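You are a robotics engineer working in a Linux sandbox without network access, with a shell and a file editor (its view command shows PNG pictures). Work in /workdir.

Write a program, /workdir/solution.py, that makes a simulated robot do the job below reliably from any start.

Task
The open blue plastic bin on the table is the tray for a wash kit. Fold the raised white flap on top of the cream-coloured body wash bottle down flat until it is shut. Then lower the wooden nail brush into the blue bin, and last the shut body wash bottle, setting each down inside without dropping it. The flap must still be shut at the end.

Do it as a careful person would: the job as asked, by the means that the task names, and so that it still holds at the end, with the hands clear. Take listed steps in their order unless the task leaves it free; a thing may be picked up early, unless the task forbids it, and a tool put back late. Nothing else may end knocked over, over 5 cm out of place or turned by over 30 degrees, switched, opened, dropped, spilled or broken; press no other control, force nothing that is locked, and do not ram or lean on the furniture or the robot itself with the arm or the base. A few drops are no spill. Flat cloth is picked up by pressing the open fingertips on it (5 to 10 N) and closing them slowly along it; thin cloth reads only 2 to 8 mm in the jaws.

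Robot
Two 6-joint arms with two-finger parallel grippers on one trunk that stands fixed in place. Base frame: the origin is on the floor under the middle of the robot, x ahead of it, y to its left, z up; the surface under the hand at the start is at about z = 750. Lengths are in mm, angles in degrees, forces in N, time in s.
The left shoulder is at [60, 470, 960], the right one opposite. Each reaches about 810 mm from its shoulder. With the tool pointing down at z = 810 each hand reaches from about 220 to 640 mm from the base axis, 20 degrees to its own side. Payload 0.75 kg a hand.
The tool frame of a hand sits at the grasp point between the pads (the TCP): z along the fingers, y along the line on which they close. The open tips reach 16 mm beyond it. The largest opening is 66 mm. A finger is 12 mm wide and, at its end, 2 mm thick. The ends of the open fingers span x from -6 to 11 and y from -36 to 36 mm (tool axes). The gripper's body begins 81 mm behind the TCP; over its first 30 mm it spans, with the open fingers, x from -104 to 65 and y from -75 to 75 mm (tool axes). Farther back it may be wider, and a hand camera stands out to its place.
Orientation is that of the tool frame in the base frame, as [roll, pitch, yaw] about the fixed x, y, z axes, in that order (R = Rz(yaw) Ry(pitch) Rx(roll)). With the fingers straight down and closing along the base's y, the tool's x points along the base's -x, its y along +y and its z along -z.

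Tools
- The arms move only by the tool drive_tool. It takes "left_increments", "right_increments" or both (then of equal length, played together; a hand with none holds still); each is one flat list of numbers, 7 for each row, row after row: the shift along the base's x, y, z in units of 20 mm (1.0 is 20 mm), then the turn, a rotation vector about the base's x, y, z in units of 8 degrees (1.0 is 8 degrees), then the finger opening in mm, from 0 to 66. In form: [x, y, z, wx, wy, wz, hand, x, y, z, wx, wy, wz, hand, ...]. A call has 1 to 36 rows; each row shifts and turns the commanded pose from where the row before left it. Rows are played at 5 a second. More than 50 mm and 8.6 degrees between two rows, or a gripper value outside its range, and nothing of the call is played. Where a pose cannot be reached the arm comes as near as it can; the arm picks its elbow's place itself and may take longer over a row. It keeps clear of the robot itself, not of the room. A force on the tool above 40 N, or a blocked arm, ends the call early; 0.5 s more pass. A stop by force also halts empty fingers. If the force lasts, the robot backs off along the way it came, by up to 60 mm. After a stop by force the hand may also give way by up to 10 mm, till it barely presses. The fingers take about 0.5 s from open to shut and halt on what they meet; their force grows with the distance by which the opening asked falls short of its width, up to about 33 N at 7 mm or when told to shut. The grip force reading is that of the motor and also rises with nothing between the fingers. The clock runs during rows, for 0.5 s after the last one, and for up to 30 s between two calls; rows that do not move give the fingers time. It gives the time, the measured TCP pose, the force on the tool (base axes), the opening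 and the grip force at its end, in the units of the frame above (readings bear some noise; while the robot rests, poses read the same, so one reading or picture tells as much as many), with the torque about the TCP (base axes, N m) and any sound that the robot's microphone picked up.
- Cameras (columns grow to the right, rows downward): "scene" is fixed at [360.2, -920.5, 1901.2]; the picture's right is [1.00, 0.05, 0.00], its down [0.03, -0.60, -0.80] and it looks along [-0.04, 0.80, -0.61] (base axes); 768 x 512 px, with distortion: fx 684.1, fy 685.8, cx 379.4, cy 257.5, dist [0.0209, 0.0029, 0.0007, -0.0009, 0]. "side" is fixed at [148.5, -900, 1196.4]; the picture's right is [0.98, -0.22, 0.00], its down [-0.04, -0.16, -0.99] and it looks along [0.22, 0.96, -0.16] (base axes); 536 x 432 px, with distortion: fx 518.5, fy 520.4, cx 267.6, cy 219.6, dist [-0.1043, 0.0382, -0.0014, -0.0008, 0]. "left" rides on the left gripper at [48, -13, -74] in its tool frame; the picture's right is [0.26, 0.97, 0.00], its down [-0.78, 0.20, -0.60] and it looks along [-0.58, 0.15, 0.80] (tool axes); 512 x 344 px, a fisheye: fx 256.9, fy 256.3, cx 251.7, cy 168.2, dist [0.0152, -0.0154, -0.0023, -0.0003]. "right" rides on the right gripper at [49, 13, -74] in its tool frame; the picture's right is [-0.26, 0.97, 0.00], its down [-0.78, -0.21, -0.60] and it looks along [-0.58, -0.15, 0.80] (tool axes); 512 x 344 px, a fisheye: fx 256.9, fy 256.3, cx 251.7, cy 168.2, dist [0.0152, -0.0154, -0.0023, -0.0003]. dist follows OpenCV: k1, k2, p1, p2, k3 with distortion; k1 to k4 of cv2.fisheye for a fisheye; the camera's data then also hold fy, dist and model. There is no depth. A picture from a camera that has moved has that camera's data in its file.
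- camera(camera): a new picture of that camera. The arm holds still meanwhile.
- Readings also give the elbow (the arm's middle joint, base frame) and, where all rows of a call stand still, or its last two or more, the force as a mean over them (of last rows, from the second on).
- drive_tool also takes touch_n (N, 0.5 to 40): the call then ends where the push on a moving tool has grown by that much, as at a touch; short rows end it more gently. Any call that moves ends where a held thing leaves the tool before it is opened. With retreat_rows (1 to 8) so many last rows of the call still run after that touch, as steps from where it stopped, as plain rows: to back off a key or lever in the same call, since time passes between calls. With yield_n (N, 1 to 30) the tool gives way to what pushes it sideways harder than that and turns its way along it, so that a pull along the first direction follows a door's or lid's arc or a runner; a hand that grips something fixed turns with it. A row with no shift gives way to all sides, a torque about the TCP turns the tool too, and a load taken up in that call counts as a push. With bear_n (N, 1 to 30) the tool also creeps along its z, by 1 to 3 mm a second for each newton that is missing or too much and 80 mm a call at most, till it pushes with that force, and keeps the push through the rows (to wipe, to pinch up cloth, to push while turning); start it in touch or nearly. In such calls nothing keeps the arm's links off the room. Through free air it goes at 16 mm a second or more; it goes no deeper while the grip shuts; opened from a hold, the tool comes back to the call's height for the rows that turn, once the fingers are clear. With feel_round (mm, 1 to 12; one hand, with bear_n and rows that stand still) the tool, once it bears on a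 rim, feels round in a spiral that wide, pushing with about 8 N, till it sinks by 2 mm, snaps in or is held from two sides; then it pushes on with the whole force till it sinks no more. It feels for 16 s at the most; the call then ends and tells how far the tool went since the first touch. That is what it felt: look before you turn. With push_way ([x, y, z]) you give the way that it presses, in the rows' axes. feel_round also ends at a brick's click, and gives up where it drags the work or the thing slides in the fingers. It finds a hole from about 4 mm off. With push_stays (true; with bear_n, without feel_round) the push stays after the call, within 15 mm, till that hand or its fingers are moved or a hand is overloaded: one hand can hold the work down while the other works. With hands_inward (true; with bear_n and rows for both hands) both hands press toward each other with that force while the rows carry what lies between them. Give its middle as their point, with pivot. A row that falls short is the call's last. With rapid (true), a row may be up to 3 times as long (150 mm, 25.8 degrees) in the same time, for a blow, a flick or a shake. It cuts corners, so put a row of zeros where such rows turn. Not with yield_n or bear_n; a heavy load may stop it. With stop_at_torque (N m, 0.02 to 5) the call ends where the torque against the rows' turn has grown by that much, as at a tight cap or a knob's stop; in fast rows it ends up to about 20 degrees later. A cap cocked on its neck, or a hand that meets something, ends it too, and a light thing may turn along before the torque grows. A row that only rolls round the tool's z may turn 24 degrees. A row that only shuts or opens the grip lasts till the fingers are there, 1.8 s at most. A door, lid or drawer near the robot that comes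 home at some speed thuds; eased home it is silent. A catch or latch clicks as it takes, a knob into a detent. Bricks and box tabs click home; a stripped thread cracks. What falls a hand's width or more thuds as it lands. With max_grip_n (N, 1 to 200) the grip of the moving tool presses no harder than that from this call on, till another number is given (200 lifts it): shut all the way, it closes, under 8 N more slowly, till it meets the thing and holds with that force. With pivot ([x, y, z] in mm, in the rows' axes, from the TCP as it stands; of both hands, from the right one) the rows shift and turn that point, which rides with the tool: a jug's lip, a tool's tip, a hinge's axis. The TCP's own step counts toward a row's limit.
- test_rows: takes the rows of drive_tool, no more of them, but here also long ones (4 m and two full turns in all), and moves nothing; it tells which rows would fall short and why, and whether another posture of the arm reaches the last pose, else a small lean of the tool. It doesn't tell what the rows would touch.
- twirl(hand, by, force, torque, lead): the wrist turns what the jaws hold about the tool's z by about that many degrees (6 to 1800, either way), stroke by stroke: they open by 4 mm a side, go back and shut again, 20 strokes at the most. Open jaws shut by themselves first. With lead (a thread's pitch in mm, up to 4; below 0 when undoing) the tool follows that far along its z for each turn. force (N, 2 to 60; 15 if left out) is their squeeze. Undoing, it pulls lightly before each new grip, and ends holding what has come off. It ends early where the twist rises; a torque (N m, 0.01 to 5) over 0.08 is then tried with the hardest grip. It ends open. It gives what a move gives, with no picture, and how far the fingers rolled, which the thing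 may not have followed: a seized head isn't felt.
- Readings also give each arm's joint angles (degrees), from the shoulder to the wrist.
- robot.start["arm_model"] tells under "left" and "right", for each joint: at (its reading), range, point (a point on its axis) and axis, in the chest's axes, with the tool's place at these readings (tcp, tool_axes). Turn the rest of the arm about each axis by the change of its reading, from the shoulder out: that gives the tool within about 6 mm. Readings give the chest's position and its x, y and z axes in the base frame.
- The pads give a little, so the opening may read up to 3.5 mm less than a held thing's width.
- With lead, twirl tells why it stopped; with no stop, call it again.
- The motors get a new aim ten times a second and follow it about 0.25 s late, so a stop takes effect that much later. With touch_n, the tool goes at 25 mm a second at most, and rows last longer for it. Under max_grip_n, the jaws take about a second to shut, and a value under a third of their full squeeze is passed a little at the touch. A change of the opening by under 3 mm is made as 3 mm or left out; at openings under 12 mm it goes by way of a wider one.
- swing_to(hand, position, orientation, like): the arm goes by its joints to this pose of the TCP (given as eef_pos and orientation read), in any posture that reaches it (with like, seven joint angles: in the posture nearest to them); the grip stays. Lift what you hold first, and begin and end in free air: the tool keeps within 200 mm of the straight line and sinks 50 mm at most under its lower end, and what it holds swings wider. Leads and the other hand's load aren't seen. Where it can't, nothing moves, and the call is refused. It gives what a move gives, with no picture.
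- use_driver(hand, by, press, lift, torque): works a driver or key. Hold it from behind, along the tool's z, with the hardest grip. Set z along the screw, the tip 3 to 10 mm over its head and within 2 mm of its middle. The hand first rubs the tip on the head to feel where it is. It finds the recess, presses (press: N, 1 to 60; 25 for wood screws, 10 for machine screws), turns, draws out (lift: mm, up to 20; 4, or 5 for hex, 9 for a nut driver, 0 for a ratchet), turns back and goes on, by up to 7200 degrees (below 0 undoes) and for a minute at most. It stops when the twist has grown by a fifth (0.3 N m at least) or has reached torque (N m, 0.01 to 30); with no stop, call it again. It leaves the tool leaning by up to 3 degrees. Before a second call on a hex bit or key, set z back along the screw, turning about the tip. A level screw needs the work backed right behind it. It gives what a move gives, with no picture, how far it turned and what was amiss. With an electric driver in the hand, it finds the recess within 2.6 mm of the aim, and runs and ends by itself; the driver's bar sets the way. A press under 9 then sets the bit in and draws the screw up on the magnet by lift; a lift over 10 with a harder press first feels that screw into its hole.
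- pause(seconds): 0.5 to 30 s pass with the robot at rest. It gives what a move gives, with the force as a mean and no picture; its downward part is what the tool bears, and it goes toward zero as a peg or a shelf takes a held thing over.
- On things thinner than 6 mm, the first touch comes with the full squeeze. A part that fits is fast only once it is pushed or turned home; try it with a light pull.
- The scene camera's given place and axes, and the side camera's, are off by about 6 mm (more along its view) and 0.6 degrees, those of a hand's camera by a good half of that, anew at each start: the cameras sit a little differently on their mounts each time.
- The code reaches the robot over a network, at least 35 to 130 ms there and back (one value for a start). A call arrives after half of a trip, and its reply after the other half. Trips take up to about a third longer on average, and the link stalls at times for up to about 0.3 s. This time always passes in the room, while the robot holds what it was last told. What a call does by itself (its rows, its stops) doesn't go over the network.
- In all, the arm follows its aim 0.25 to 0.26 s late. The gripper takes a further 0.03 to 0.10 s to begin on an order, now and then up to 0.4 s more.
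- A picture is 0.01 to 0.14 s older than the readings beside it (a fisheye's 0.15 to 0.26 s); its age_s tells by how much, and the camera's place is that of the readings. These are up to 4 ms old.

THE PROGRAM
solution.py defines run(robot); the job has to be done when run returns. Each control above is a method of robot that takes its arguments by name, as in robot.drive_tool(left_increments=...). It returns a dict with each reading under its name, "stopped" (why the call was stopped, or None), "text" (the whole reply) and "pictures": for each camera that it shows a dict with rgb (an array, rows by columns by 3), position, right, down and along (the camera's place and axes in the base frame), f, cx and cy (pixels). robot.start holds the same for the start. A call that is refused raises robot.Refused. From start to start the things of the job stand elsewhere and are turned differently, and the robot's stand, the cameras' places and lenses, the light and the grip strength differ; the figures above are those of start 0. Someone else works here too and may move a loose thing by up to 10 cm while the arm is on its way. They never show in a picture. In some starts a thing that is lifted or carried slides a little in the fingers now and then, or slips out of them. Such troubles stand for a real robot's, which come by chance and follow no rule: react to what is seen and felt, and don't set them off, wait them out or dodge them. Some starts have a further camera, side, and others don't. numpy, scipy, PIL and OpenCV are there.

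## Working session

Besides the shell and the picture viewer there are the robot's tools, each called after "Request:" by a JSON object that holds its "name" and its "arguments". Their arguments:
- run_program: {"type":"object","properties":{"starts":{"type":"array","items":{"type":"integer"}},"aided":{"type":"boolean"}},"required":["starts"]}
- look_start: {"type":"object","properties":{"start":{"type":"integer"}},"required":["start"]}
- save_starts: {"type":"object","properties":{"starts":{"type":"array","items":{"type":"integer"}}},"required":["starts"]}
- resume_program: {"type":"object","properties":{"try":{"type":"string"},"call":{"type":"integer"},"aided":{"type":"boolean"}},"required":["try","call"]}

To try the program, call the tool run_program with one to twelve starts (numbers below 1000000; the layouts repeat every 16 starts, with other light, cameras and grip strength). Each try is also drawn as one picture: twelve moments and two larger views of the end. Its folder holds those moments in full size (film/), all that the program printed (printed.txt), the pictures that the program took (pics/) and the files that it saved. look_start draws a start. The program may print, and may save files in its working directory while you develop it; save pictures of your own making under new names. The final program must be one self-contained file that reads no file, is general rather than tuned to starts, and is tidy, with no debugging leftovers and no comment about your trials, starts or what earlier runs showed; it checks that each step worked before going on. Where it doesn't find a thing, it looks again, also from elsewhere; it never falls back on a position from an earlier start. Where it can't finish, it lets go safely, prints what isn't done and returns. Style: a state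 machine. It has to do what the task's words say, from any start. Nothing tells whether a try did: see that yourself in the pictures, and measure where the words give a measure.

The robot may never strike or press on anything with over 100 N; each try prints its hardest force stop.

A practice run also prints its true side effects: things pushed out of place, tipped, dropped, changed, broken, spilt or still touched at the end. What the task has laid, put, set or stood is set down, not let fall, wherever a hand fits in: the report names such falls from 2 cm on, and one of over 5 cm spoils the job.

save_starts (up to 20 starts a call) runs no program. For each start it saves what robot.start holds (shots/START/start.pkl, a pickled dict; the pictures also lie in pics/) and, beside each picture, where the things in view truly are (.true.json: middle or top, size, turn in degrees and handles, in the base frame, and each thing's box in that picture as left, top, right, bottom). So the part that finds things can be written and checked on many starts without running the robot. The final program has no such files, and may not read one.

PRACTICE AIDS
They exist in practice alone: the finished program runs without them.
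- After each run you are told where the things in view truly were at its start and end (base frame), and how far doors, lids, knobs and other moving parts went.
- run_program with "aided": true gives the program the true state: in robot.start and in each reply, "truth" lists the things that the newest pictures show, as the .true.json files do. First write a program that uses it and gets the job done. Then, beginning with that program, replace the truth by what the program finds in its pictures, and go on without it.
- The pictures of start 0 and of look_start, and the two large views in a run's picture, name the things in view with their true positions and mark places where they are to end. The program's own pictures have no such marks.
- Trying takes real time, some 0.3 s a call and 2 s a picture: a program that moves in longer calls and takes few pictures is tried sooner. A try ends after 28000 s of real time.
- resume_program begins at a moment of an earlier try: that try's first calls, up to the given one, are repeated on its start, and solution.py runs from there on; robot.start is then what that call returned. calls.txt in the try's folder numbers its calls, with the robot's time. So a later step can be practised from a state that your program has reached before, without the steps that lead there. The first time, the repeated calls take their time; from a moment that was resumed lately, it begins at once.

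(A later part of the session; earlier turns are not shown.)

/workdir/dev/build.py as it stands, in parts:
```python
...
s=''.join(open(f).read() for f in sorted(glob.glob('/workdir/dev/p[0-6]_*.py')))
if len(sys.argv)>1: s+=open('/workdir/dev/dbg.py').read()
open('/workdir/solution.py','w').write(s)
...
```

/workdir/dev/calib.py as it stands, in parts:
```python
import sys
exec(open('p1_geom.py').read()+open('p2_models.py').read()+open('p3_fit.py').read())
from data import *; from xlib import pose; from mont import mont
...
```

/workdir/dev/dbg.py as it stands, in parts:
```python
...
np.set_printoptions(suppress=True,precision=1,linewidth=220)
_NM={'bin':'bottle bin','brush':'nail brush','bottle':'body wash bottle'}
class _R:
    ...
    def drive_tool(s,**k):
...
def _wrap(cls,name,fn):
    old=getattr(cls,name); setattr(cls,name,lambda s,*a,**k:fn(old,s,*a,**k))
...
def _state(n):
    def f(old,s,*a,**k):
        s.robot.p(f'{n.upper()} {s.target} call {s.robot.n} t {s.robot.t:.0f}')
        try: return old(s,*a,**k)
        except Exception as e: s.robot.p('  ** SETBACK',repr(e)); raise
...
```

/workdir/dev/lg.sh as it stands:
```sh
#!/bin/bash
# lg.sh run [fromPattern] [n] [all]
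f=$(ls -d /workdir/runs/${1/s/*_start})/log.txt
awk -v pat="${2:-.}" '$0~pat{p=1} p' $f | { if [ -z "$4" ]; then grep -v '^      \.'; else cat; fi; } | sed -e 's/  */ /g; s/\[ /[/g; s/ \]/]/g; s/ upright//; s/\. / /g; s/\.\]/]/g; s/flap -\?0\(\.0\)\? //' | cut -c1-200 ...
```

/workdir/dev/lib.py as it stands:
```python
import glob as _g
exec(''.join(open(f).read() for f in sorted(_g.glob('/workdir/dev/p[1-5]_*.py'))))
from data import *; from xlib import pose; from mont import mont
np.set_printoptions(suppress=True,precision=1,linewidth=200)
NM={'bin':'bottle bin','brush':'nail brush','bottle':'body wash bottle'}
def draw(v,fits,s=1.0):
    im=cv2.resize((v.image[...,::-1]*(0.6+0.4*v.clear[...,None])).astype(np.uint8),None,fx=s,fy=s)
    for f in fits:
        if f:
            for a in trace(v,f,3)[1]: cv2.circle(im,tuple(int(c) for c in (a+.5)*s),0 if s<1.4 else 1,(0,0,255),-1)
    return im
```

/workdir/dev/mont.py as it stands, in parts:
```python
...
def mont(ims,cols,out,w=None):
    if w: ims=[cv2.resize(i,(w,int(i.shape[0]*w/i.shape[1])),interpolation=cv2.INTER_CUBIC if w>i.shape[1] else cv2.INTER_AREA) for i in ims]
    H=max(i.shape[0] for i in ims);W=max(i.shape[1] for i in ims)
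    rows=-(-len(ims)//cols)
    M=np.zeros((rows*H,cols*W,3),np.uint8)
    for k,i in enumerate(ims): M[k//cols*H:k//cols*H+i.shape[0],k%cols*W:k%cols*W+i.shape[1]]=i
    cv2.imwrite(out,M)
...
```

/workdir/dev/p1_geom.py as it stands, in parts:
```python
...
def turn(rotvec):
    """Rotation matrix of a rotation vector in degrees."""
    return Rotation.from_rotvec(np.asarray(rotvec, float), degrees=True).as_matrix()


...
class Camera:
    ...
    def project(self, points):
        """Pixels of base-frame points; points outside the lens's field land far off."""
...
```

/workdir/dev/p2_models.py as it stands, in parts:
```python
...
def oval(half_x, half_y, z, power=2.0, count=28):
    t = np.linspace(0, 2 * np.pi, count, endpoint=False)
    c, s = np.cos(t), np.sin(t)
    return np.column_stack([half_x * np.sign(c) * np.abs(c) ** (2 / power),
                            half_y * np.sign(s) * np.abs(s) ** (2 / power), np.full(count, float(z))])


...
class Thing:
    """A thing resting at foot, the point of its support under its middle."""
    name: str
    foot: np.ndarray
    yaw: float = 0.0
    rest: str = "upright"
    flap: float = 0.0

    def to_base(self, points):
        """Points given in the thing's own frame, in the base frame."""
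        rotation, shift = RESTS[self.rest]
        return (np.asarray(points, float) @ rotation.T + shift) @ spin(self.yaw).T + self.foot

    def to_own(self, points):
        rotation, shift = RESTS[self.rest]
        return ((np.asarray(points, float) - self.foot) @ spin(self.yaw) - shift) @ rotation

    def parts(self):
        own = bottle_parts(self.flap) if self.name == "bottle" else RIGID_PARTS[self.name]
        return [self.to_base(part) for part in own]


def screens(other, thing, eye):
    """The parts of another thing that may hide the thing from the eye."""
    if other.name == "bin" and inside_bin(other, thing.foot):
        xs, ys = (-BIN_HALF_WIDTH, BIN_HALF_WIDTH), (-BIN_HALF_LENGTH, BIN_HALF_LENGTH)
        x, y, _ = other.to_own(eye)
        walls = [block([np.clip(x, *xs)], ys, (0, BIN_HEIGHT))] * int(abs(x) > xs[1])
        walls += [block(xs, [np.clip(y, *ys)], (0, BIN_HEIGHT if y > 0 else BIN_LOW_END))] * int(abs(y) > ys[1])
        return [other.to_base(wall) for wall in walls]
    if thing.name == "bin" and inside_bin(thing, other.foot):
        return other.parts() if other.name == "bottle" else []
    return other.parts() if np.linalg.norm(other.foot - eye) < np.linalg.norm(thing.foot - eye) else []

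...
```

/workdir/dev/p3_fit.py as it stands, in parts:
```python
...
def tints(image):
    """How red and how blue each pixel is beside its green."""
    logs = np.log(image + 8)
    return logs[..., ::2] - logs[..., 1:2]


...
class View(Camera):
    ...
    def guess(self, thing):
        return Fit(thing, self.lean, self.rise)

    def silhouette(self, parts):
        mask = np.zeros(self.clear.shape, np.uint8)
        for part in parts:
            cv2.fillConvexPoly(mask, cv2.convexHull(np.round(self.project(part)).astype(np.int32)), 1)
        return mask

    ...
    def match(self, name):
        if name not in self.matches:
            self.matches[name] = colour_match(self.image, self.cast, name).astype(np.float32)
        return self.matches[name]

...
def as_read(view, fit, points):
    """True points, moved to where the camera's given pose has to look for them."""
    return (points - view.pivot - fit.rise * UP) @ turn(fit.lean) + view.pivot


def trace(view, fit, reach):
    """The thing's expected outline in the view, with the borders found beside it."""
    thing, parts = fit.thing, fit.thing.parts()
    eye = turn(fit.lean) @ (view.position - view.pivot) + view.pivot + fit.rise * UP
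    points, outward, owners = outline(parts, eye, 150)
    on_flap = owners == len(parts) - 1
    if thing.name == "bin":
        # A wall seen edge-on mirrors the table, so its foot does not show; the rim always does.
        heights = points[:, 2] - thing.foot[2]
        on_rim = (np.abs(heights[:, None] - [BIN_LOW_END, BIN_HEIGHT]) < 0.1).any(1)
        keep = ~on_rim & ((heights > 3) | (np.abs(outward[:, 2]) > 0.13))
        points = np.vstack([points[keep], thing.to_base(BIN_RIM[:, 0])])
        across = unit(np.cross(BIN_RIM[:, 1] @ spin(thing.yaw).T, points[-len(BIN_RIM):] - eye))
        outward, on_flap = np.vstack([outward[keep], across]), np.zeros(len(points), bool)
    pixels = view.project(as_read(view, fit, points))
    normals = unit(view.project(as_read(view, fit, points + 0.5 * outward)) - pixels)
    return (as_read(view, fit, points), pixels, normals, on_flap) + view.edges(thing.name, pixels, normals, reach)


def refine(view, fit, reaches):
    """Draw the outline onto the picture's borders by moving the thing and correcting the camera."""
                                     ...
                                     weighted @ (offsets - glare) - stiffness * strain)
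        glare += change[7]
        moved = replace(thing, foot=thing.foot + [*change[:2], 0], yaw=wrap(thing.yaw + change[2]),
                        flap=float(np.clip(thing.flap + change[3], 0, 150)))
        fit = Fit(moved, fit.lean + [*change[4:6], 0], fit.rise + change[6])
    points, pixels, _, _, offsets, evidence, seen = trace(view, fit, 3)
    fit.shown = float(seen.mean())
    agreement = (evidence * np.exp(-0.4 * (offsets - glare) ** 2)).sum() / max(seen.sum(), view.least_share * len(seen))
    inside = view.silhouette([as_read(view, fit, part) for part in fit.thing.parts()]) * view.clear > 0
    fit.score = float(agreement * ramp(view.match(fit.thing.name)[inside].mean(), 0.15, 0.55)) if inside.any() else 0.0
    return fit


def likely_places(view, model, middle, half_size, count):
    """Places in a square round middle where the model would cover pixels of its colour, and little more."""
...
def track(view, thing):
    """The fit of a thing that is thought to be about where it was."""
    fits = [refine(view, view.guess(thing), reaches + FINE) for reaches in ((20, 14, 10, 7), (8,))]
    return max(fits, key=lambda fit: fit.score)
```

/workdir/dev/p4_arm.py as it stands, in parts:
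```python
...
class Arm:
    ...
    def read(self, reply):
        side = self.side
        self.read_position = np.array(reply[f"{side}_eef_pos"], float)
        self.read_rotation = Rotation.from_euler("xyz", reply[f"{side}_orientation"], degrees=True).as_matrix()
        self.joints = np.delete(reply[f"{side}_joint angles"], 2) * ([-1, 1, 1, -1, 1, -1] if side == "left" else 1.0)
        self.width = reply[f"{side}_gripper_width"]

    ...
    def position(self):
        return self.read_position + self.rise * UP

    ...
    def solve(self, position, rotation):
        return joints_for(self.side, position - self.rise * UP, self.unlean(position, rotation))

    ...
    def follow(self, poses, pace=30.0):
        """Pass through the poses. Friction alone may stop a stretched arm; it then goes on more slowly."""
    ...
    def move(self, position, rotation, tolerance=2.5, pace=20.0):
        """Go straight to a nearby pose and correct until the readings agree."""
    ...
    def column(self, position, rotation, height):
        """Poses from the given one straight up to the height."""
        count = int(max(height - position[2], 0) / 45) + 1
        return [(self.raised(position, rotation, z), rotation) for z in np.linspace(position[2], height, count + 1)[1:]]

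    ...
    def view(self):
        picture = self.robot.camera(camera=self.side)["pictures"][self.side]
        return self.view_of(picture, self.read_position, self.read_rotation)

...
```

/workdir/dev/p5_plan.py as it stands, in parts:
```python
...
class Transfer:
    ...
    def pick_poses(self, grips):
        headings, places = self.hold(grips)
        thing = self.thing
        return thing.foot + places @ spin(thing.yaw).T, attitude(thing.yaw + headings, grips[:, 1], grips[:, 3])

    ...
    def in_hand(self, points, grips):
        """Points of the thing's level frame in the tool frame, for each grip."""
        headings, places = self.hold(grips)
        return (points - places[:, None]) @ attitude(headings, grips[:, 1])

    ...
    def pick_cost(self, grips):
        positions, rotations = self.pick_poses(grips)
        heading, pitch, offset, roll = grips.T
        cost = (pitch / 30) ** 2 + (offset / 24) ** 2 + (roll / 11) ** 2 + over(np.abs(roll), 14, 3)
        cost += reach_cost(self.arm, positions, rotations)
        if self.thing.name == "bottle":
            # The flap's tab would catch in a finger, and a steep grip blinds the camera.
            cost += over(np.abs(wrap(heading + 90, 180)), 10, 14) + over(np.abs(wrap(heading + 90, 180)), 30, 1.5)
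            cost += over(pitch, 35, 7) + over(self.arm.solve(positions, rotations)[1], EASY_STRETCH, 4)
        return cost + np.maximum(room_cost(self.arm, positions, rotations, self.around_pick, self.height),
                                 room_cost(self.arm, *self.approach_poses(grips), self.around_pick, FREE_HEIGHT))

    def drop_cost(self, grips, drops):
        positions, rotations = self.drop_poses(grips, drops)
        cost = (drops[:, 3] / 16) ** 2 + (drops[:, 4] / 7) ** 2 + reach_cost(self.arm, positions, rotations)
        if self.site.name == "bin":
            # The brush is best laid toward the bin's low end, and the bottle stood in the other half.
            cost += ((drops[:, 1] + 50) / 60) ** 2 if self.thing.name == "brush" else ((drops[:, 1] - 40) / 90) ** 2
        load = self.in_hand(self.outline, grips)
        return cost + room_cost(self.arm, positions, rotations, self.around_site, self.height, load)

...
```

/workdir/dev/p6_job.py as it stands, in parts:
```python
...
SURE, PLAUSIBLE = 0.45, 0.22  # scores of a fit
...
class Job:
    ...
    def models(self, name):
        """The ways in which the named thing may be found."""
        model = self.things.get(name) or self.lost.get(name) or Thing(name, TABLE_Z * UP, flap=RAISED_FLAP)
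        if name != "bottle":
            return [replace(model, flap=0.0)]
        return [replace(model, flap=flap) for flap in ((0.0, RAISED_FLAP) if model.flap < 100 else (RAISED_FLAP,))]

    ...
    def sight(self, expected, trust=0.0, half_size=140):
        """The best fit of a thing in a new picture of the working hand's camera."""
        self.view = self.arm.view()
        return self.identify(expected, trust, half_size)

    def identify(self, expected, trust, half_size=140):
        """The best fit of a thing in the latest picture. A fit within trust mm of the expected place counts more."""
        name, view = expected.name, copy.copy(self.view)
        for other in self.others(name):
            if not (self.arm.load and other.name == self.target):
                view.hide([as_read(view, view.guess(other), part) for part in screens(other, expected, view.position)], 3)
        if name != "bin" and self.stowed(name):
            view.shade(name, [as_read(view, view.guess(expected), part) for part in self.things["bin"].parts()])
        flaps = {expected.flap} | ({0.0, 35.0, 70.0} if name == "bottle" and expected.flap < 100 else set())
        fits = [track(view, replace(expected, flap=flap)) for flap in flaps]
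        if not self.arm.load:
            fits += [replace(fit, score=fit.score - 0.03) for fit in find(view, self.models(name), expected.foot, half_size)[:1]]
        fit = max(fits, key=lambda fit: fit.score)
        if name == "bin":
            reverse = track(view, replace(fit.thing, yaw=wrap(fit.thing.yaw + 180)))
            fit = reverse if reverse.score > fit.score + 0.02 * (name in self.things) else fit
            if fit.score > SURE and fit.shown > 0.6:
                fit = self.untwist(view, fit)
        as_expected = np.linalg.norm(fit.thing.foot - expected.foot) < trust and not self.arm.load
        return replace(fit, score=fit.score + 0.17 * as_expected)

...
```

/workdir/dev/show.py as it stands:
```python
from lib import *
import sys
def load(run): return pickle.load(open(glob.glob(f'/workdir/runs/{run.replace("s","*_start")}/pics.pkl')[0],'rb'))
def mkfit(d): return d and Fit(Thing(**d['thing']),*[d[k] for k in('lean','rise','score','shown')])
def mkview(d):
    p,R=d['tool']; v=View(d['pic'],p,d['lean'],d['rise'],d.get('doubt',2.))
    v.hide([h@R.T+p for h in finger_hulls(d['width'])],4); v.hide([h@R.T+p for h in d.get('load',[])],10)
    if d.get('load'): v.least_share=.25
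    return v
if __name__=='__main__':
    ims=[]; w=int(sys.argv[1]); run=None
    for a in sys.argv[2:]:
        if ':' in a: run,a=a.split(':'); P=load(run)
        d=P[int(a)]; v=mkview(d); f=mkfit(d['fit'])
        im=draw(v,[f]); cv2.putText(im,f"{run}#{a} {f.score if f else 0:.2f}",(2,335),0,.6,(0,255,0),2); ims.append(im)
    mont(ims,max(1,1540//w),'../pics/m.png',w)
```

View /workdir/pics/m.png

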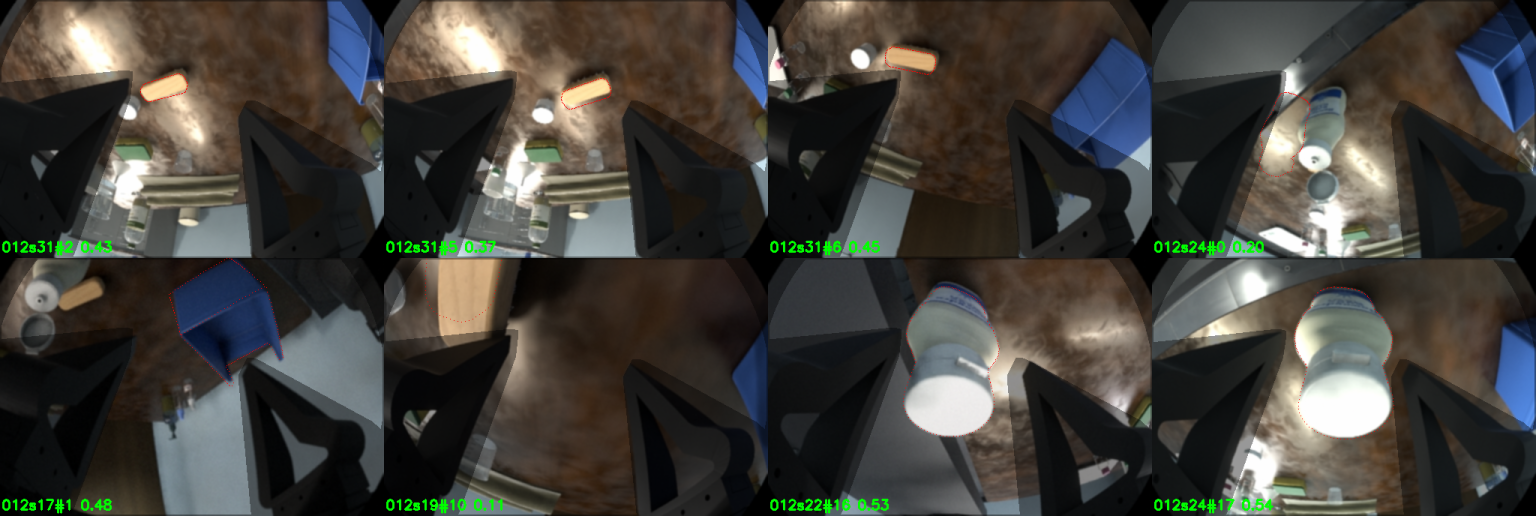

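```bash
cd /workdir/dev; for r in 012s17 012s19; do ./lg.sh $r 'PICK brush' 90 a | grep held | head -12 | sed -e 's/ d\[.*\] at/ at/; s/ F \[[^]]*\]//' | cut -c1-130; echo; done; ./lg.sh 012s24 . 4; cat > /tmp/c.py <<'E'
import sys; sys.path.insert(0,'/workdir/dev')
from show import *
np.set_printoptions(precision=2)
for r in sorted(glob.glob('/workdir/runs/01[12]_*')):
    P=pickle.load(open(r+'/pics.pkl','rb')); out=[]
    for i,d in enumerate(P):
        if d['name']!='brush' or d['fit']['score']<.3 or d['fit']['thing']['foot'][2]>751: continue
        v=mkview(d); f=mkfit(d['fit'])
        m=v.silhouette([as_read(v,f,p) for p in f.thing.parts()])*(v.clear>0)
        ins=cv2.erode(m.astype(np.uint8),np.ones((5,5)))>0; t=tints(v.image)
        out.append(f"{np.median(t[ins][:,0]):.2f},{np.median(t[ins][:,1]):.2f},G{np.median(v.image[ins][:,1]):.0f},m{v.match('brush')[ins].mean():.1f}")
    print(r[-11:],*out[:6])
E
python3 /tmp/c.py
```

```text
 .63 t111 l n20 at [412.5 118.5 1007.1] w 34.2 held [-12.5 15.5 -12.1] tilt 1 z 977.0 rerr 1.3 s567
 .64 t116 l n25 at [304.8 440 1046.5] w 34.2 held [-21.8 11 -18.5] tilt 17 z 998.0 rerr 4.6 s358
 .66 t118 l n3 at [321.9 445 1036.2] w 34.2 held [-19.9 11 -18.2] tilt 17 z 988.0 rerr 1.6 s352
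 .68 t120 l n4 at [370 472.1 1012.5] w 34.2 held [-20 11.9 -11.5] tilt 9 z 976.0 rerr 0.6 s389
 .69 t123 l n14 at [372 473 838.5] w 34.2 held [-21 7 -11.5] tilt 9 z 803.0 rerr 0.8 s310
 .70 t124 l n4 at [372.9 473.4 812.4] w 34.2 held [-20.9 5.6 -10.4] tilt 9 z 777.0 rerr 0.5 s305
 .71 t125 l n2 at [372.9 473.3 809] w 34.2 held [-20.9 5.7 -11] tilt 9 z 773.0 rerr 0.5 s305
 .72 t126 l n2 at [373 473.5 804.9] w 34.2 held [-21 5.5 -10.9] tilt 9 z 769.0 rerr 0.5 s304
 .73 t127 l n2 at [372.8 473.5 800.7] w 34.2 held [-20.8 5.5 -10.7] tilt 9 z 765.0 rerr 0.5 s303
 .74 t128 l n2 at [373 473.4 797] w 34.2 held [-21 4.6 -11] tilt 9 z 761.0 rerr 0.5 s303
 .75 t129 l n2 at [372.8 473.4 792.5] w 34.2 held [-20.8 4.6 -10.5] tilt 9 z 757.0 rerr 0.5 s302
 .76 t130 l n2 at [372 472.9 788.5] w 34.2 held [-21 5.1 -10.5] tilt 9 z 753.0 rerr 0.6 s302

 .85 t164 l n21 at [442.1 54.5 1008.3] w 35.0 held [1.9 3.5 -20.3] tilt 1 z 970.0 rerr 1.0 s583
 .86 t168 l n16 at [438.7 323.9 1038.9] w 35.0 held [-1.7 -7.9 -12.9] tilt 29 z 987.0 rerr 3.2 s493
 .88 t171 l n6 at [471.4 352.2 1013.6] w 35.0 held [-4.4 6.8 -25.6] tilt 17 z 962.0 rerr 0.8 s501
 .89 t174 l n14 at [469.2 349.6 838.7] w 35.0 held [-6.2 8.4 -23.7] tilt 16 z 789.0 rerr 0.7 s442
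 .90 t175 l n3 at [474.1 348.2 839.8] w 35.0 held [-6.1 8.8 -23.8] tilt 17 z 790.0 rerr 0.9 s447
 .91 t177 l n4 at [473 348.4 817.5] w 35.0 held [-6 8.6 -23.5] tilt 17 z 767.0 rerr 1.3 s445
 .92 t178 l n2 at [472.9 348.6 813.5] w 35.0 held [-5.9 9.4 -23.5] tilt 17 z 763.0 rerr 1.4 s445
 .93 t179 l n2 at [472.6 348.8 809.8] w 35.0 held [-6.6 9.2 -23.8] tilt 17 z 760.0 rerr 1.4 s444
 .94 t180 l n2 at [472.2 348.7 805.8] w 35.0 held [-6.2 9.3 -23.8] tilt 17 z 756.0 rerr 1.5 s444
 .95 t181 l n2 at [472.7 348.5 802] w 35.0 held [-5.7 9.5 -23] tilt 17 z 752.0 rerr 1.3 s443
 .96 t182 l n2 at [473.4 348.6 801.1] w 35.0 held [-6.4 9.4 -23.1] tilt 16 z 752.0 rerr 1.2 s444
 .97 t183 l n2 at [473.4 348.8 796.9] w 35.0 held [-5.4 9.2 -22.9] tilt 15 z 753.0 rerr 1.2 s444

SEARCH bottle call 0 t 0
 see#0 bottle z1017 s0.20 sh0.62 [249.7 72.1 750] yaw 18 flap 120 lean [3 -3.3 0] rise 1.0 err [-24.3 -53.9] -51.8
 see#1 bottle z1031 s0.70 sh0.74 [266.6 119.8 750] yaw -112 flap 111 lean [0.8 1.4 0] rise -3.2 err [-7.4 -6.2] -1.7
SEARCH bin call 5 t 11
/011_start0 0.15,-0.33,G214,m1.0 0.15,-0.34,G218,m1.0 0.11,-0.35,G228,m1.0 0.18,-0.36,G203,m1.0
011_start12 0.20,-0.34,G160,m1.0 0.20,-0.34,G153,m1.0 0.20,-0.35,G152,m1.0 0.21,-0.36,G125,m1.0
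/011_start2 0.20,-0.37,G190,m1.0 0.10,-0.32,G230,m1.0 0.17,-0.33,G211,m1.0 0.18,-0.34,G155,m1.0 0.18,-0.32,G196,m1.0 0.19,-0.32,G197,m0.9
/011_start9 0.17,-0.31,G179,m1.0 0.16,-0.30,G182,m1.0 0.15,-0.30,G187,m1.0 0.15,-0.30,G200,m1.0 0.17,-0.32,G153,m1.0 0.13,-0.25,G172,m1.0
012_start17 0.21,-0.33,G150,m1.0 0.19,-0.32,G171,m1.0 0.19,-0.31,G183,m1.0 0.22,-0.35,G121,m1.0 0.22,-0.34,G92,m0.8
012_start19 0.19,-0.29,G184,m1.0 0.20,-0.32,G165,m1.0 0.21,-0.32,G161,m1.0 0.20,-0.31,G147,m1.0 0.20,-0.31,G162,m1.0 0.20,-0.31,G171,m1.0
012_start20 0.14,-0.30,G200,m1.0 0.15,-0.30,G204,m1.0 0.10,-0.28,G223,m1.0 0.15,-0.31,G179,m1.0
012_start21 0.17,-0.33,G133,m0.9 0.16,-0.31,G146,m1.0 0.16,-0.33,G157,m1.0 0.17,-0.33,G129,m1.0 0.17,-0.34,G157,m1.0 0.17,-0.34,G119,m1.0
012_start22 0.16,-0.29,G188,m1.0 0.17,-0.29,G211,m1.0 0.15,-0.28,G194,m1.0 0.17,-0.30,G159,m1.0
012_start23 0.14,-0.31,G219,m1.0 0.21,-0.34,G180,m1.0 0.20,-0.35,G199,m1.0 0.22,-0.37,G178,m1.0
012_start24 0.14,-0.31,G203,m1.0 0.14,-0.31,G218,m1.0 0.15,-0.31,G216,m1.0 0.15,-0.32,G181,m1.0
012_start26 0.21,-0.33,G180,m1.0 0.20,-0.31,G200,m1.0 0.09,-0.30,G232,m1.0 0.19,-0.31,G200,m1.0
012_start27 0.16,-0.27,G178,m1.0 0.17,-0.32,G155,m1.0 0.15,-0.31,G193,m1.0 0.17,-0.32,G169,m1.0
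012_start29 0.20,-0.29,G196,m1.0 0.21,-0.33,G144,m1.0 0.22,-0.34,G122,m1.0 0.23,-0.34,G100,m0.9
012_start30 0.17,-0.29,G187,m1.0 0.15,-0.30,G212,m1.0 0.18,-0.31,G187,m1.0 0.18,-0.31,G153,m1.0 0.22,-0.34,G139,m0.9 0.22,-0.33,G171,m0.9
012_start31 0.14,-0.30,G219,m1.0 0.21,-0.34,G188,m1.0 0.01,-0.27,G252,m0.8 0.11,-0.30,G227,m1.0 0.21,-0.34,G176,m1.0 0.17,-0.30,G213,m1.0
```

```bash
cd /workdir/dev; ./lg.sh 012s31 . 14; cat > /tmp/z.py <<'E'
import sys; sys.path.insert(0,'/workdir/dev')
from show import *
ims=[]
for run,i in (('012s31',2),('012s31',6),('012s30',2),('012s30',8)):
    d=load(run)[i]; v=mkview(d); f=mkfit(d['fit'])
    im=draw(v,[f],4); c=(v.project(as_read(v,f,f.thing.foot+[0,0,25]))*4).astype(int)
    im=cv2.copyMakeBorder(im,200,200,200,200,0); ims.append(im[c[1]+50:c[1]+350,c[0]+10:c[0]+390])
    p,px,n,_,off,ev,seen=trace(v,f,3); print(run,i,f.score,f.lean,f.rise,np.round(off[::8],1),np.round(ev[::8],1))
mont(ims,4,'../pics/m.png',380)
E
python3 /tmp/z.py
```

```text
SEARCH bottle call 0 t 0
 see#0 bottle z1017 s0.91 sh0.90 [288.6 235.4 750] yaw 139 flap 108 lean [1.7 3.7 0] rise 2.6 err [-4.4 -12.6] 0.7
SEARCH bin call 3 t 7
 see#1 bin z1027 s0.75 sh0.84 [534.9 431.7 750] yaw 83 lean [-1.3 3.1 -0.5] rise 4.7 err [4.9 -6.3] -0.4
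SEARCH brush call 5 t 15
 see#2 brush z1006 s0.43 sh1.00 [580.8 13 750] yaw 86 lean [-1.6 3.5 -0.5] rise 8.6 err [10.8 -28] -4.1
 see#3 brush z1023 s0.41 sh1.00 [578.6 26.4 750] yaw 91 lean [0.1 4.2 -0.5] rise 4.3 err [8.6 -14.6] 0.6
 see#4 brush z1019 s0.39 sh1.00 [571.2 19.5 750] yaw 90 lean [0.2 4.2 -0.5] rise 3.7 err [1.2 -21.5] 0.5
 see#5 brush z1005 s0.37 sh1.00 [578 23.4 750] yaw 91 lean [0.5 4.1 -0.5] rise 4.5 err [8 -17.6] 0.5
 see#6 brush z1018 s0.45 sh0.93 [579 26.7 750] yaw 91 lean [0.2 4.1 -0.5] rise 4.4 err [9 -14.3] 0.6
FOLD None call 19 t 36
 stance left [0.7 -0.1 -0]
 see#7 bottle z1023 s0.96 sh1.00 [294.2 237.7 750] yaw 139 flap 109 lean [0.6 3.3 -0.5] rise 3.4 err [1.2 -10.3] 0.7
 see#8 bottle z1000 s0.95 sh1.00 [294.3 236.9 750] yaw 138 flap 109 lean [0.8 3.3 -0.5] rise 3.4 err [1.3 -11.1] 0.5
012s31 2 0.4291669631462727 [-1.6  3.5 -0.5] 8.556176718330082 [-1.3 -0.3 -3.4 -2.7 -1.5 -0.7  0.3 -1.1 -0.7 -2.7 -0.1  0.2 -1.5 -0.3 -0.9] [0.8 0.7 0.5 0.6 0.7 0.7 0.7 0.6 0.6 0.4 0.6 0.5 0.6 0.6 0.8]
012s31 6 0.45236705291868795 [ 0.2  4.1 -0.5] 4.361845400826429 [ 3.5 -3.5  0.7 -3.5 -3.5  1.7 -1.8  0.5 -0.1  0.1  0.1 -0.   0.1  0.1 -0.4  3.3] [0.  0.  0.2 0.  0.  0.4 0.5 0.5 0.7 0.8 0.7 0.8 0.8 0.8 0.8 0. ]
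012s30 2 0.5707660053050515 [ 1.5 -1.3  0. ] 1.8238423804003463 [ 0.6  0.9  0.5  1.6 -0.1  0.8 -3.5  0.3  0.4  0.1  0.   0.   0.   0.1  1.2] [0.2 0.2 0.1 0.2 0.1 0.1 0.  0.7 0.8 0.8 0.8 0.8 0.7 0.7 0.3]
012s30 8 0.9896848242878304 [ 1.1 -4.3  0. ] -0.2093860258202403 [ 0.1 -0.1  0.4  0.2  0.3  0.2  0.3  2.9 -0.1  0.5  0.4  0.2  0.4  0.4  0.2  0.2] [0.9 0.9 0.8 0.9 0.9 0.9 0.9 0.8 0.7 0.8 0.9 0.9 0.9 0.9 0.9 0.9]
```

View /workdir/pics/m.png

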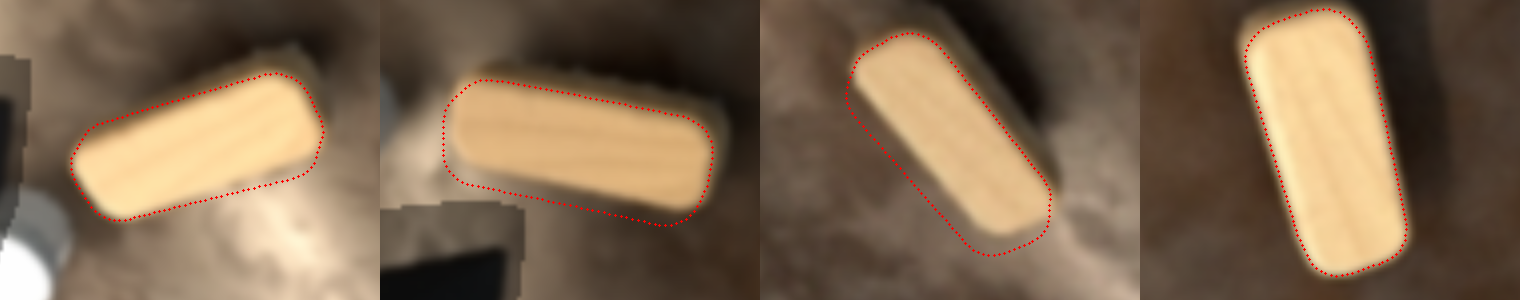

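```bash
cd /workdir/dev; cat > /tmp/z.py <<'E'
import sys; sys.path.insert(0,'/workdir/dev')
from show import *
d=load('012s24')[0]; v=mkview(d); ex=Thing(**d['known']); print(ex)
t=d['truth']['body wash bottle']; tr=Thing('bottle',np.array([*t['centre'][:2],750.]),t['yaw'],flap=110.)
f=track(v,tr); print('from truth',f)
m=replace(ex,flap=110.)
for p in likely_places(v,m,ex.foot,140,6):
    g=refine(v,v.guess(p),(14,10,7,5,4)); print(p.foot,p.yaw,'->',g.thing.foot,round(g.thing.yaw),round(g.score,2))
ims=[draw(v,[f]),cv2.cvtColor((v.match('bottle')*255).astype(np.uint8),cv2.COLOR_GRAY2BGR)]
mont(ims,2,'../pics/m.png',512)
E
python3 /tmp/z.py
```

```text
Thing(name='bottle', foot=array([263.8, 149.2, 750. ]), yaw=np.float64(-109.65272439114413), rest='upright', flap=106.55388594287217)
from truth Fit(thing=Thing(name='bottle', foot=array([268.4, 122.4, 750. ]), yaw=np.float64(-112.77969068323078), rest='upright', flap=108.34488679131759), lean=array([0.7, 1. , 0. ]), rise=np.float64(-3.121031363015694), score=0.37025642687563864, shown=1.0)
[235.8  73.2 750. ] 255.0 -> [240.3  69.4 750. ] -115 0.17
[251.8  29.2 750. ] 330.0 -> [259.5  20.  750. ] -23 0.19
[155.8 185.2 750. ] 120.0 -> [159.2 170.4 750. ] 90 0.12
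[219.8 117.2 750. ] 255.0 -> [225.4 105.5 750. ] -79 0.17
[399.8 137.2 750. ] 195.0 -> [400.8 139.2 750. ] -158 0.12
[131.8 141.2 750. ] 105.0 -> [130.8 141.6 750. ] 101 0.03
```

View /workdir/pics/m.png

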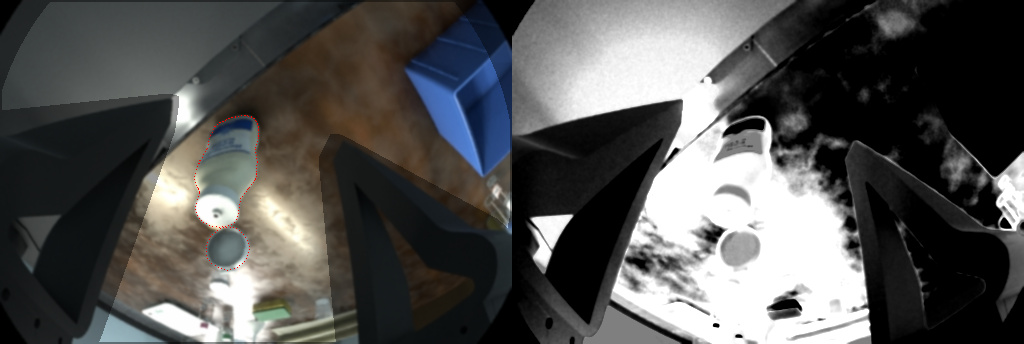

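```bash
cd /workdir/dev; cat > ed.py <<'E'
def sub(f,a,b):
    s=open(f).read(); assert s.count(a)==1,(f,a,s.count(a)); open(f,'w').write(s.replace(a,b))
E
python3 - <<'E'
from ed import sub
sub('p2_models.py','''    flap: float = 0.0

''','''    flap: float = 0.0
    top_only: bool = False  # the brush's sides lie in shade and do not show

''')
sub('p2_models.py','''        return [self.to_base(part) for part in own]

''','''        return [self.to_base(part) for part in own]

    def shown_parts(self):
        return [part[part[:, 2] > part[:, 2].max() - 5] if self.top_only else part for part in self.parts()]

    def guises(self):
        """The ways in which the thing may show at its next sight."""
        if self.name == "brush":
            return [replace(self, top_only=top_only) for top_only in (False, True)]
        if self.name == "bottle" and self.flap < 100:
            return [replace(self, flap=flap) for flap in {self.flap, 0.0, 35.0, 70.0}]
        return [self]

''')
sub('p3_fit.py','thing, parts = fit.thing, fit.thing.parts()','thing, parts = fit.thing, fit.thing.shown_parts()')
sub('p3_fit.py','for part in fit.thing.parts()]) * view.clear > 0','for part in fit.thing.shown_parts()]) * view.clear > 0')
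sub('p6_job.py','''        flaps = {expected.flap} | ({0.0, 35.0, 70.0} if name == "bottle" and expected.flap < 100 else set())
        fits = [track(view, replace(expected, flap=flap)) for flap in flaps]
''','''        fits = [track(view, guise) for guise in expected.guises()]
        if max(fit.score for fit in fits) < SURE:
            fits += [track(view, replace(expected, foot=expected.foot + offset)) for offset in oval(25, 25, 0, count=6)]
''')
sub('p6_job.py','''        if name != "bottle":
            return [replace(model, flap=0.0)]
''','''        if name != "bottle":
            return replace(model, flap=0.0).guises()
''')
sub('p5_plan.py','''        load = self.in_hand(self.outline, grips)
        return cost + room_cost''','''        if self.thing.name == "bottle":
            # Errors of the hand's lean cancel out if the wrist is turned alike at both ends.
            wrists = [self.arm.solve(*poses)[0][:, 5] for poses in (self.pick_poses(grips), (positions, rotations))]
            cost += (np.subtract(*wrists) / 60) ** 2
        load = self.in_hand(self.outline, grips)
        return cost + room_cost''')
E
cat >> dbg.py <<'E'
# practice-only: let go of the carried thing once, to rehearse the recovery
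import os as _os
_SAB=eval(open('/workdir/dev/sab.txt').read()) if False else __SAB__
def _key(s):
    t=s.robot.start.get('truth',[]); b=[x for x in t if x['name']=='body wash bottle']
    return b and tuple(int(c) for c in b[0]['centre'][:2])
def _lift(old,a,height):
    job=a.robot.job; todo=_SAB.get(_key(job))
    if a.held_width and todo and todo[0][0]==job.target and job.robot.state=='pick':
        _,h,off=todo.pop(0); a.robot.p('   SABOTAGE',h,off)
        a.follow(a.column(a.position,a.aim,a.position[2]+h),20.)
        if off is not None: a.move(a.position+off,turn([*(off[:2]/5),0])@a.aim if job.target=='brush' else a.aim,15.)
        a.robot.drive_tool(**{a.side+'_increments':[0,0,0,0,0,0,48.]*2})
    return old(a,height)
_wrap(Arm,'lift',_lift)
E
python3 - <<'E'
from ed import sub
sub('dbg.py',"_SAB=eval(open('/workdir/dev/sab.txt').read()) if False else __SAB__","_SAB=__SAB__")
sub('dbg.py',"        s.robot.p(f'{n.upper()}","        s.robot.state=n; s.robot.p(f'{n.upper()}")
sub('build.py',"s+=open('/workdir/dev/dbg.py').read()","s+=open('/workdir/dev/dbg.py').read().replace('__SAB__',open('/workdir/dev/sab.txt').read().strip() if sys.argv[1]=='sab' else '{}')")
E
cat > sab.txt <<'E'
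{(300,105):[('brush',200,np.array([-40.,-40,0]))],(271,132):[('brush',120,np.array([50.,-60,0])),('bottle',40,None)],(273,68):[('bottle',150,np.array([80.,-30,0]))],(235,217):[('brush',60,None),('bottle',100,np.array([90.,-50,0]))]}
E
python3 build.py sab; cat > /tmp/z.py <<'E'
import sys; sys.path.insert(0,'/workdir/dev')
from show import *
for run,i in (('012s31',2),('012s31',5),('012s31',6),('012s30',2),('012s30',8),('012s30',10),('012s17',4),('011s9',17)):
    d=load(run)[i]
    if d['name']!='brush': continue
    v=mkview(d); ex=Thing(**d['known']); t=d['truth']['nail brush']
    print(run,i,*[f"{f.score:.2f} {f.thing.foot[:2]-t['centre'][:2]} {f.rise:.1f}" for f in [track(v,g) for g in ex.guises()]])
E
python3 /tmp/z.py
```

```text
1610 lines
012s31 2 0.24 [ 0.2 26.7] 4.8 0.25 [ 3.5 26.9] 5.8
012s31 5 0.37 [  8.  -17.6] 4.5 0.60 [  2.9 -15.4] 5.4
012s31 6 0.45 [  9.  -14.3] 4.4 0.69 [  4.4 -12.2] 5.0
012s30 2 0.40 [ 9.5 -7. ] 1.8 0.68 [ 5.4 -4.8] 3.8
012s30 8 0.82 [28.1  7.1] -0.2 0.84 [ 6. -4.] -0.8
012s30 10 0.83 [1.9 3.2] -1.4 0.66 [8.1 2. ] -1.0
011s9 17 0.22 [ -4.7 -13.4] -2.8 0.44 [  1.5 -13.1] -2.2
```

Request:
{"name": "run_program", "arguments": {"starts": [42,39,43,38], "aided": true}}

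```text
start 42: the program ran to its end; ended at 206 s after 118 calls; force stops 0; side effects: none; picture: runs/013_start42/film.png
truly, at the start (base frame, mm): body wash bottle flip lid middle [292.0, 76.0, 944.0], turned to 110.0 degrees (shut 0.0, open 150.0); nail brush middle [512.0, 137.0, 767.0], turned 127.0 degrees; bottle bin middle [368.0, 418.0, 812.0], turned -45.0 degrees; body wash bottle middle [300.0, 105.0, 838.0], turned 165.0 degrees; kitchen scale tare button middle [554.0, -515.0, 769.0], slid to -0.0 (shut 0.0, open 2.0); bottle cap middle [600.0, -280.0, 831.0], turned -85.0 degrees; kitchen scale middle [640.0, -460.0, 759.0], turned -90.0 degrees; medium travel bottle middle [600.0, -280.0, 793.0], turned -85.0 degrees; bottle cap middle [690.0, -285.0, 831.0], turned -95.0 degrees; medium travel bottle middle [690.0, -285.0, 793.0], turned -95.0 degrees
truly, at the end (base frame, mm): body wash bottle flip lid middle [395.0, 447.0, 934.0], turned to -0.0 degrees (shut 0.0, open 150.0); nail brush middle [341.0, 382.0, 771.0], turned -45.0 degrees; bottle bin middle [368.0, 418.0, 812.0], turned -45.0 degrees; body wash bottle middle [395.0, 447.0, 842.0], turned -140.0 degrees; bottle cap middle [600.0, -280.0, 831.0], turned -85.0 degrees
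truly, parts that move: body wash bottle flip lid turns from 0 (shut) to 150 (open) degrees: 110 at the start, -0 to 110 on the way, -0 at the end; kitchen scale tare button slides from 0 (shut) to 2 (open) mm: -0 at the start, -0 to -0 on the way, -0 at the end; white spray button slides from 0 (shut) to 5 (open) mm: -0 at the start, -0 to -0 on the way, -0 at the end; blue spray button slides from 0 (shut) to 5 (open) mm: -0 at the start, -0 to -0 on the way, -0 at the end
pick: the thing has slipped out of the fingers
The flap is shut, and brush and bottle are in the bin.

start 39: the program ran to its end; ended at 142 s after 77 calls; force stops 0; side effects: shower gel is still touched; picture: runs/013_start39/film.png
truly, at the start (base frame, mm): body wash bottle flip lid middle [242.0, 125.0, 944.0], turned to 110.0 degrees (shut 0.0, open 150.0); nail brush middle [508.0, 26.0, 767.0], turned -23.0 degrees; bottle bin middle [328.0, 359.0, 812.0], turned 47.0 degrees; body wash bottle middle [271.0, 132.0, 838.0], turned 103.0 degrees; kitchen scale tare button middle [504.0, -515.0, 769.0], slid to -0.0 (shut 0.0, open 2.0); bottle cap middle [550.0, -280.0, 831.0], turned -85.0 degrees; kitchen scale middle [590.0, -460.0, 759.0], turned -90.0 degrees; medium travel bottle middle [550.0, -280.0, 793.0], turned -85.0 degrees; bottle cap middle [640.0, -285.0, 831.0], turned -95.0 degrees; medium travel bottle middle [640.0, -285.0, 793.0], turned -95.0 degrees; jar lid middle [419.0, -150.0, 779.0], turned 0.0 degrees; mixing cup middle [735.0, -395.0, 800.0], turned 0.0 degrees; travel jar middle [419.0, -150.0, 766.0], turned 0.0 degrees; white spray button middle [649.0, 496.0, 859.0], slid to -0.0 (shut 0.0, open 5.0); spray hood middle [649.0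, 496.0, 856.0], turned -25.0 degrees
truly, at the end (base frame, mm): body wash bottle flip lid middle [135.0, 87.0, 875.0], turned to 51.2 degrees (shut 0.0, open 150.0); nail brush middle [508.0, 26.0, 767.0], turned -23.0 degrees; bottle bin middle [328.0, 359.0, 812.0], turned 47.0 degrees; body wash bottle middle [224.0, 108.0, 818.0], turned 100.0 degrees; bottle cap middle [550.0, -280.0, 831.0], turned -85.0 degrees; kitchen scale tare button middle [504.0, -515.0, 769.0], slid to -0.0 (shut 0.0, open 2.0); jar lid middle [419.0, -150.0, 779.0], turned 0.0 degrees; medium travel bottle middle [550.0, -280.0, 793.0], turned -85.0 degrees
truly, parts that move: body wash bottle flip lid turns from 0 (shut) to 150 (open) degrees: 110 at the start, 51 to 110 on the way, 51.2 at the end; kitchen scale tare button slides from 0 (shut) to 2 (open) mm: -0 at the start, -0 to -0 on the way, -0 at the end; white spray button slides from 0 (shut) to 5 (open) mm: -0 at the start, -0 to -0 on the way, -0 at the end
fold: the bottle does not show from close by
press: the bottle does not show from close by
press: the bottle does not show from close by
press: the bottle does not show from close by
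press: the bottle does not show from close by
press: the bottle does not show from close by
press: the bottle does not show from close by
press: the bottle does not show from close by
press: the bottle does not show from close by
press: the bottle does not show from close by
press: the bottle does not show from close by
press: the bottle does not show from close by
press: the bottle does not show from close by
press: the bottle does not show from close by
press: the bottle does not show from close by
Not done: the flap is not known to be shut; the brush is not in the bin; the bottle is not in the bin

start 43: the program ran to its end; ended at 240 s after 126 calls; force stops 0; side effects: none; picture: runs/013_start43/film.png
truly, at the start (base frame, mm): body wash bottle flip lid middle [293.0, 90.0, 944.0], turned to 110.0 degrees (shut 0.0, open 150.0); nail brush middle [601.0, 165.0, 767.0], turned -110.0 degrees; bottle bin middle [418.0, 366.0, 812.0], turned 131.0 degrees; body wash bottle middle [273.0, 68.0, 838.0], turned -43.0 degrees; jar lid middle [534.0, -100.0, 779.0], turned 0.0 degrees; travel jar middle [534.0, -100.0, 766.0], turned 0.0 degrees; bottle cap middle [600.0, -230.0, 831.0], turned -85.0 degrees
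truly, at the end (base frame, mm): body wash bottle flip lid middle [389.0, 337.0, 934.0], turned to -0.0 degrees (shut 0.0, open 150.0); nail brush middle [438.0, 392.0, 771.0], turned 132.0 degrees; bottle bin middle [418.0, 366.0, 812.0], turned 131.0 degrees; body wash bottle middle [389.0, 337.0, 842.0], turned -10.0 degrees
truly, parts that move: body wash bottle flip lid turns from 0 (shut) to 150 (open) degrees: 110 at the start, -0 to 110 on the way, -0 at the end; white spray button slides from 0 (shut) to 5 (open) mm: -0 at the start, -0 to -0 on the way, -0 at the end; blue spray button slides from 0 (shut) to 5 (open) mm: -0 at the start, -0 to -0 on the way, -0 at the end
pick: the brush has moved
pick: the thing has slipped out of the fingers
The flap is shut, and brush and bottle are in the bin.

start 38: the program ran to its end; ended at 245 s after 147 calls; force stops 0; side effects: none; picture: runs/013_start38/film.png
truly, at the start (base frame, mm): body wash bottle flip lid middle [216.0, 194.0, 944.0], turned to 110.0 degrees (shut 0.0, open 150.0); nail brush middle [392.0, 66.0, 767.0], turned -44.0 degrees; bottle bin middle [327.0, 400.0, 812.0], turned -54.0 degrees; body wash bottle middle [235.0, 217.0, 838.0], turned 139.0 degrees; kitchen scale tare button middle [504.0, -465.0, 769.0], slid to -0.0 (shut 0.0, open 2.0); kitchen scale middle [590.0, -410.0, 759.0], turned -90.0 degrees; bottle cap middle [550.0, -230.0, 831.0], turned -85.0 degrees; medium travel bottle middle [550.0, -230.0, 793.0], turned -85.0 degrees; bottle cap middle [640.0, -235.0, 831.0], turned -95.0 degrees; medium travel bottle middle [640.0, -235.0, 793.0], turned -95.0 degrees; mixing cup middle [735.0, -345.0, 800.0], turned 0.0 degrees
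truly, at the end (base frame, mm): body wash bottle flip lid middle [373.0, 425.0, 934.0], turned to -0.0 degrees (shut 0.0, open 150.0); nail brush middle [303.0, 375.0, 771.0], turned -53.0 degrees; bottle bin middle [327.0, 400.0, 812.0], turned -55.0 degrees; body wash bottle middle [373.0, 424.0, 842.0], turned 162.0 degrees; kitchen scale tare button middle [504.0, -465.0, 769.0], slid to -0.0 (shut 0.0, open 2.0); bottle cap middle [550.0, -230.0, 831.0], turned -85.0 degrees
truly, parts that move: body wash bottle flip lid turns from 0 (shut) to 150 (open) degrees: 110 at the start, -0 to 110 on the way, -0 at the end; kitchen scale tare button slides from 0 (shut) to 2 (open) mm: -0 at the start, -0 to -0 on the way, -0 at the end; white spray button slides from 0 (shut) to 5 (open) mm: -0 at the start, -0 to -0 on the way, -0 at the end; blue spray button slides from 0 (shut) to 5 (open) mm: -0 at the start, -0 to -0 on the way, -0 at the end
pick: the brush does not show from close by
pick: the brush has moved
pick: the thing has slipped out of the fingers
pick: the thing has slipped out of the fingers
The flap is shut, and brush and bottle are in the bin.
```

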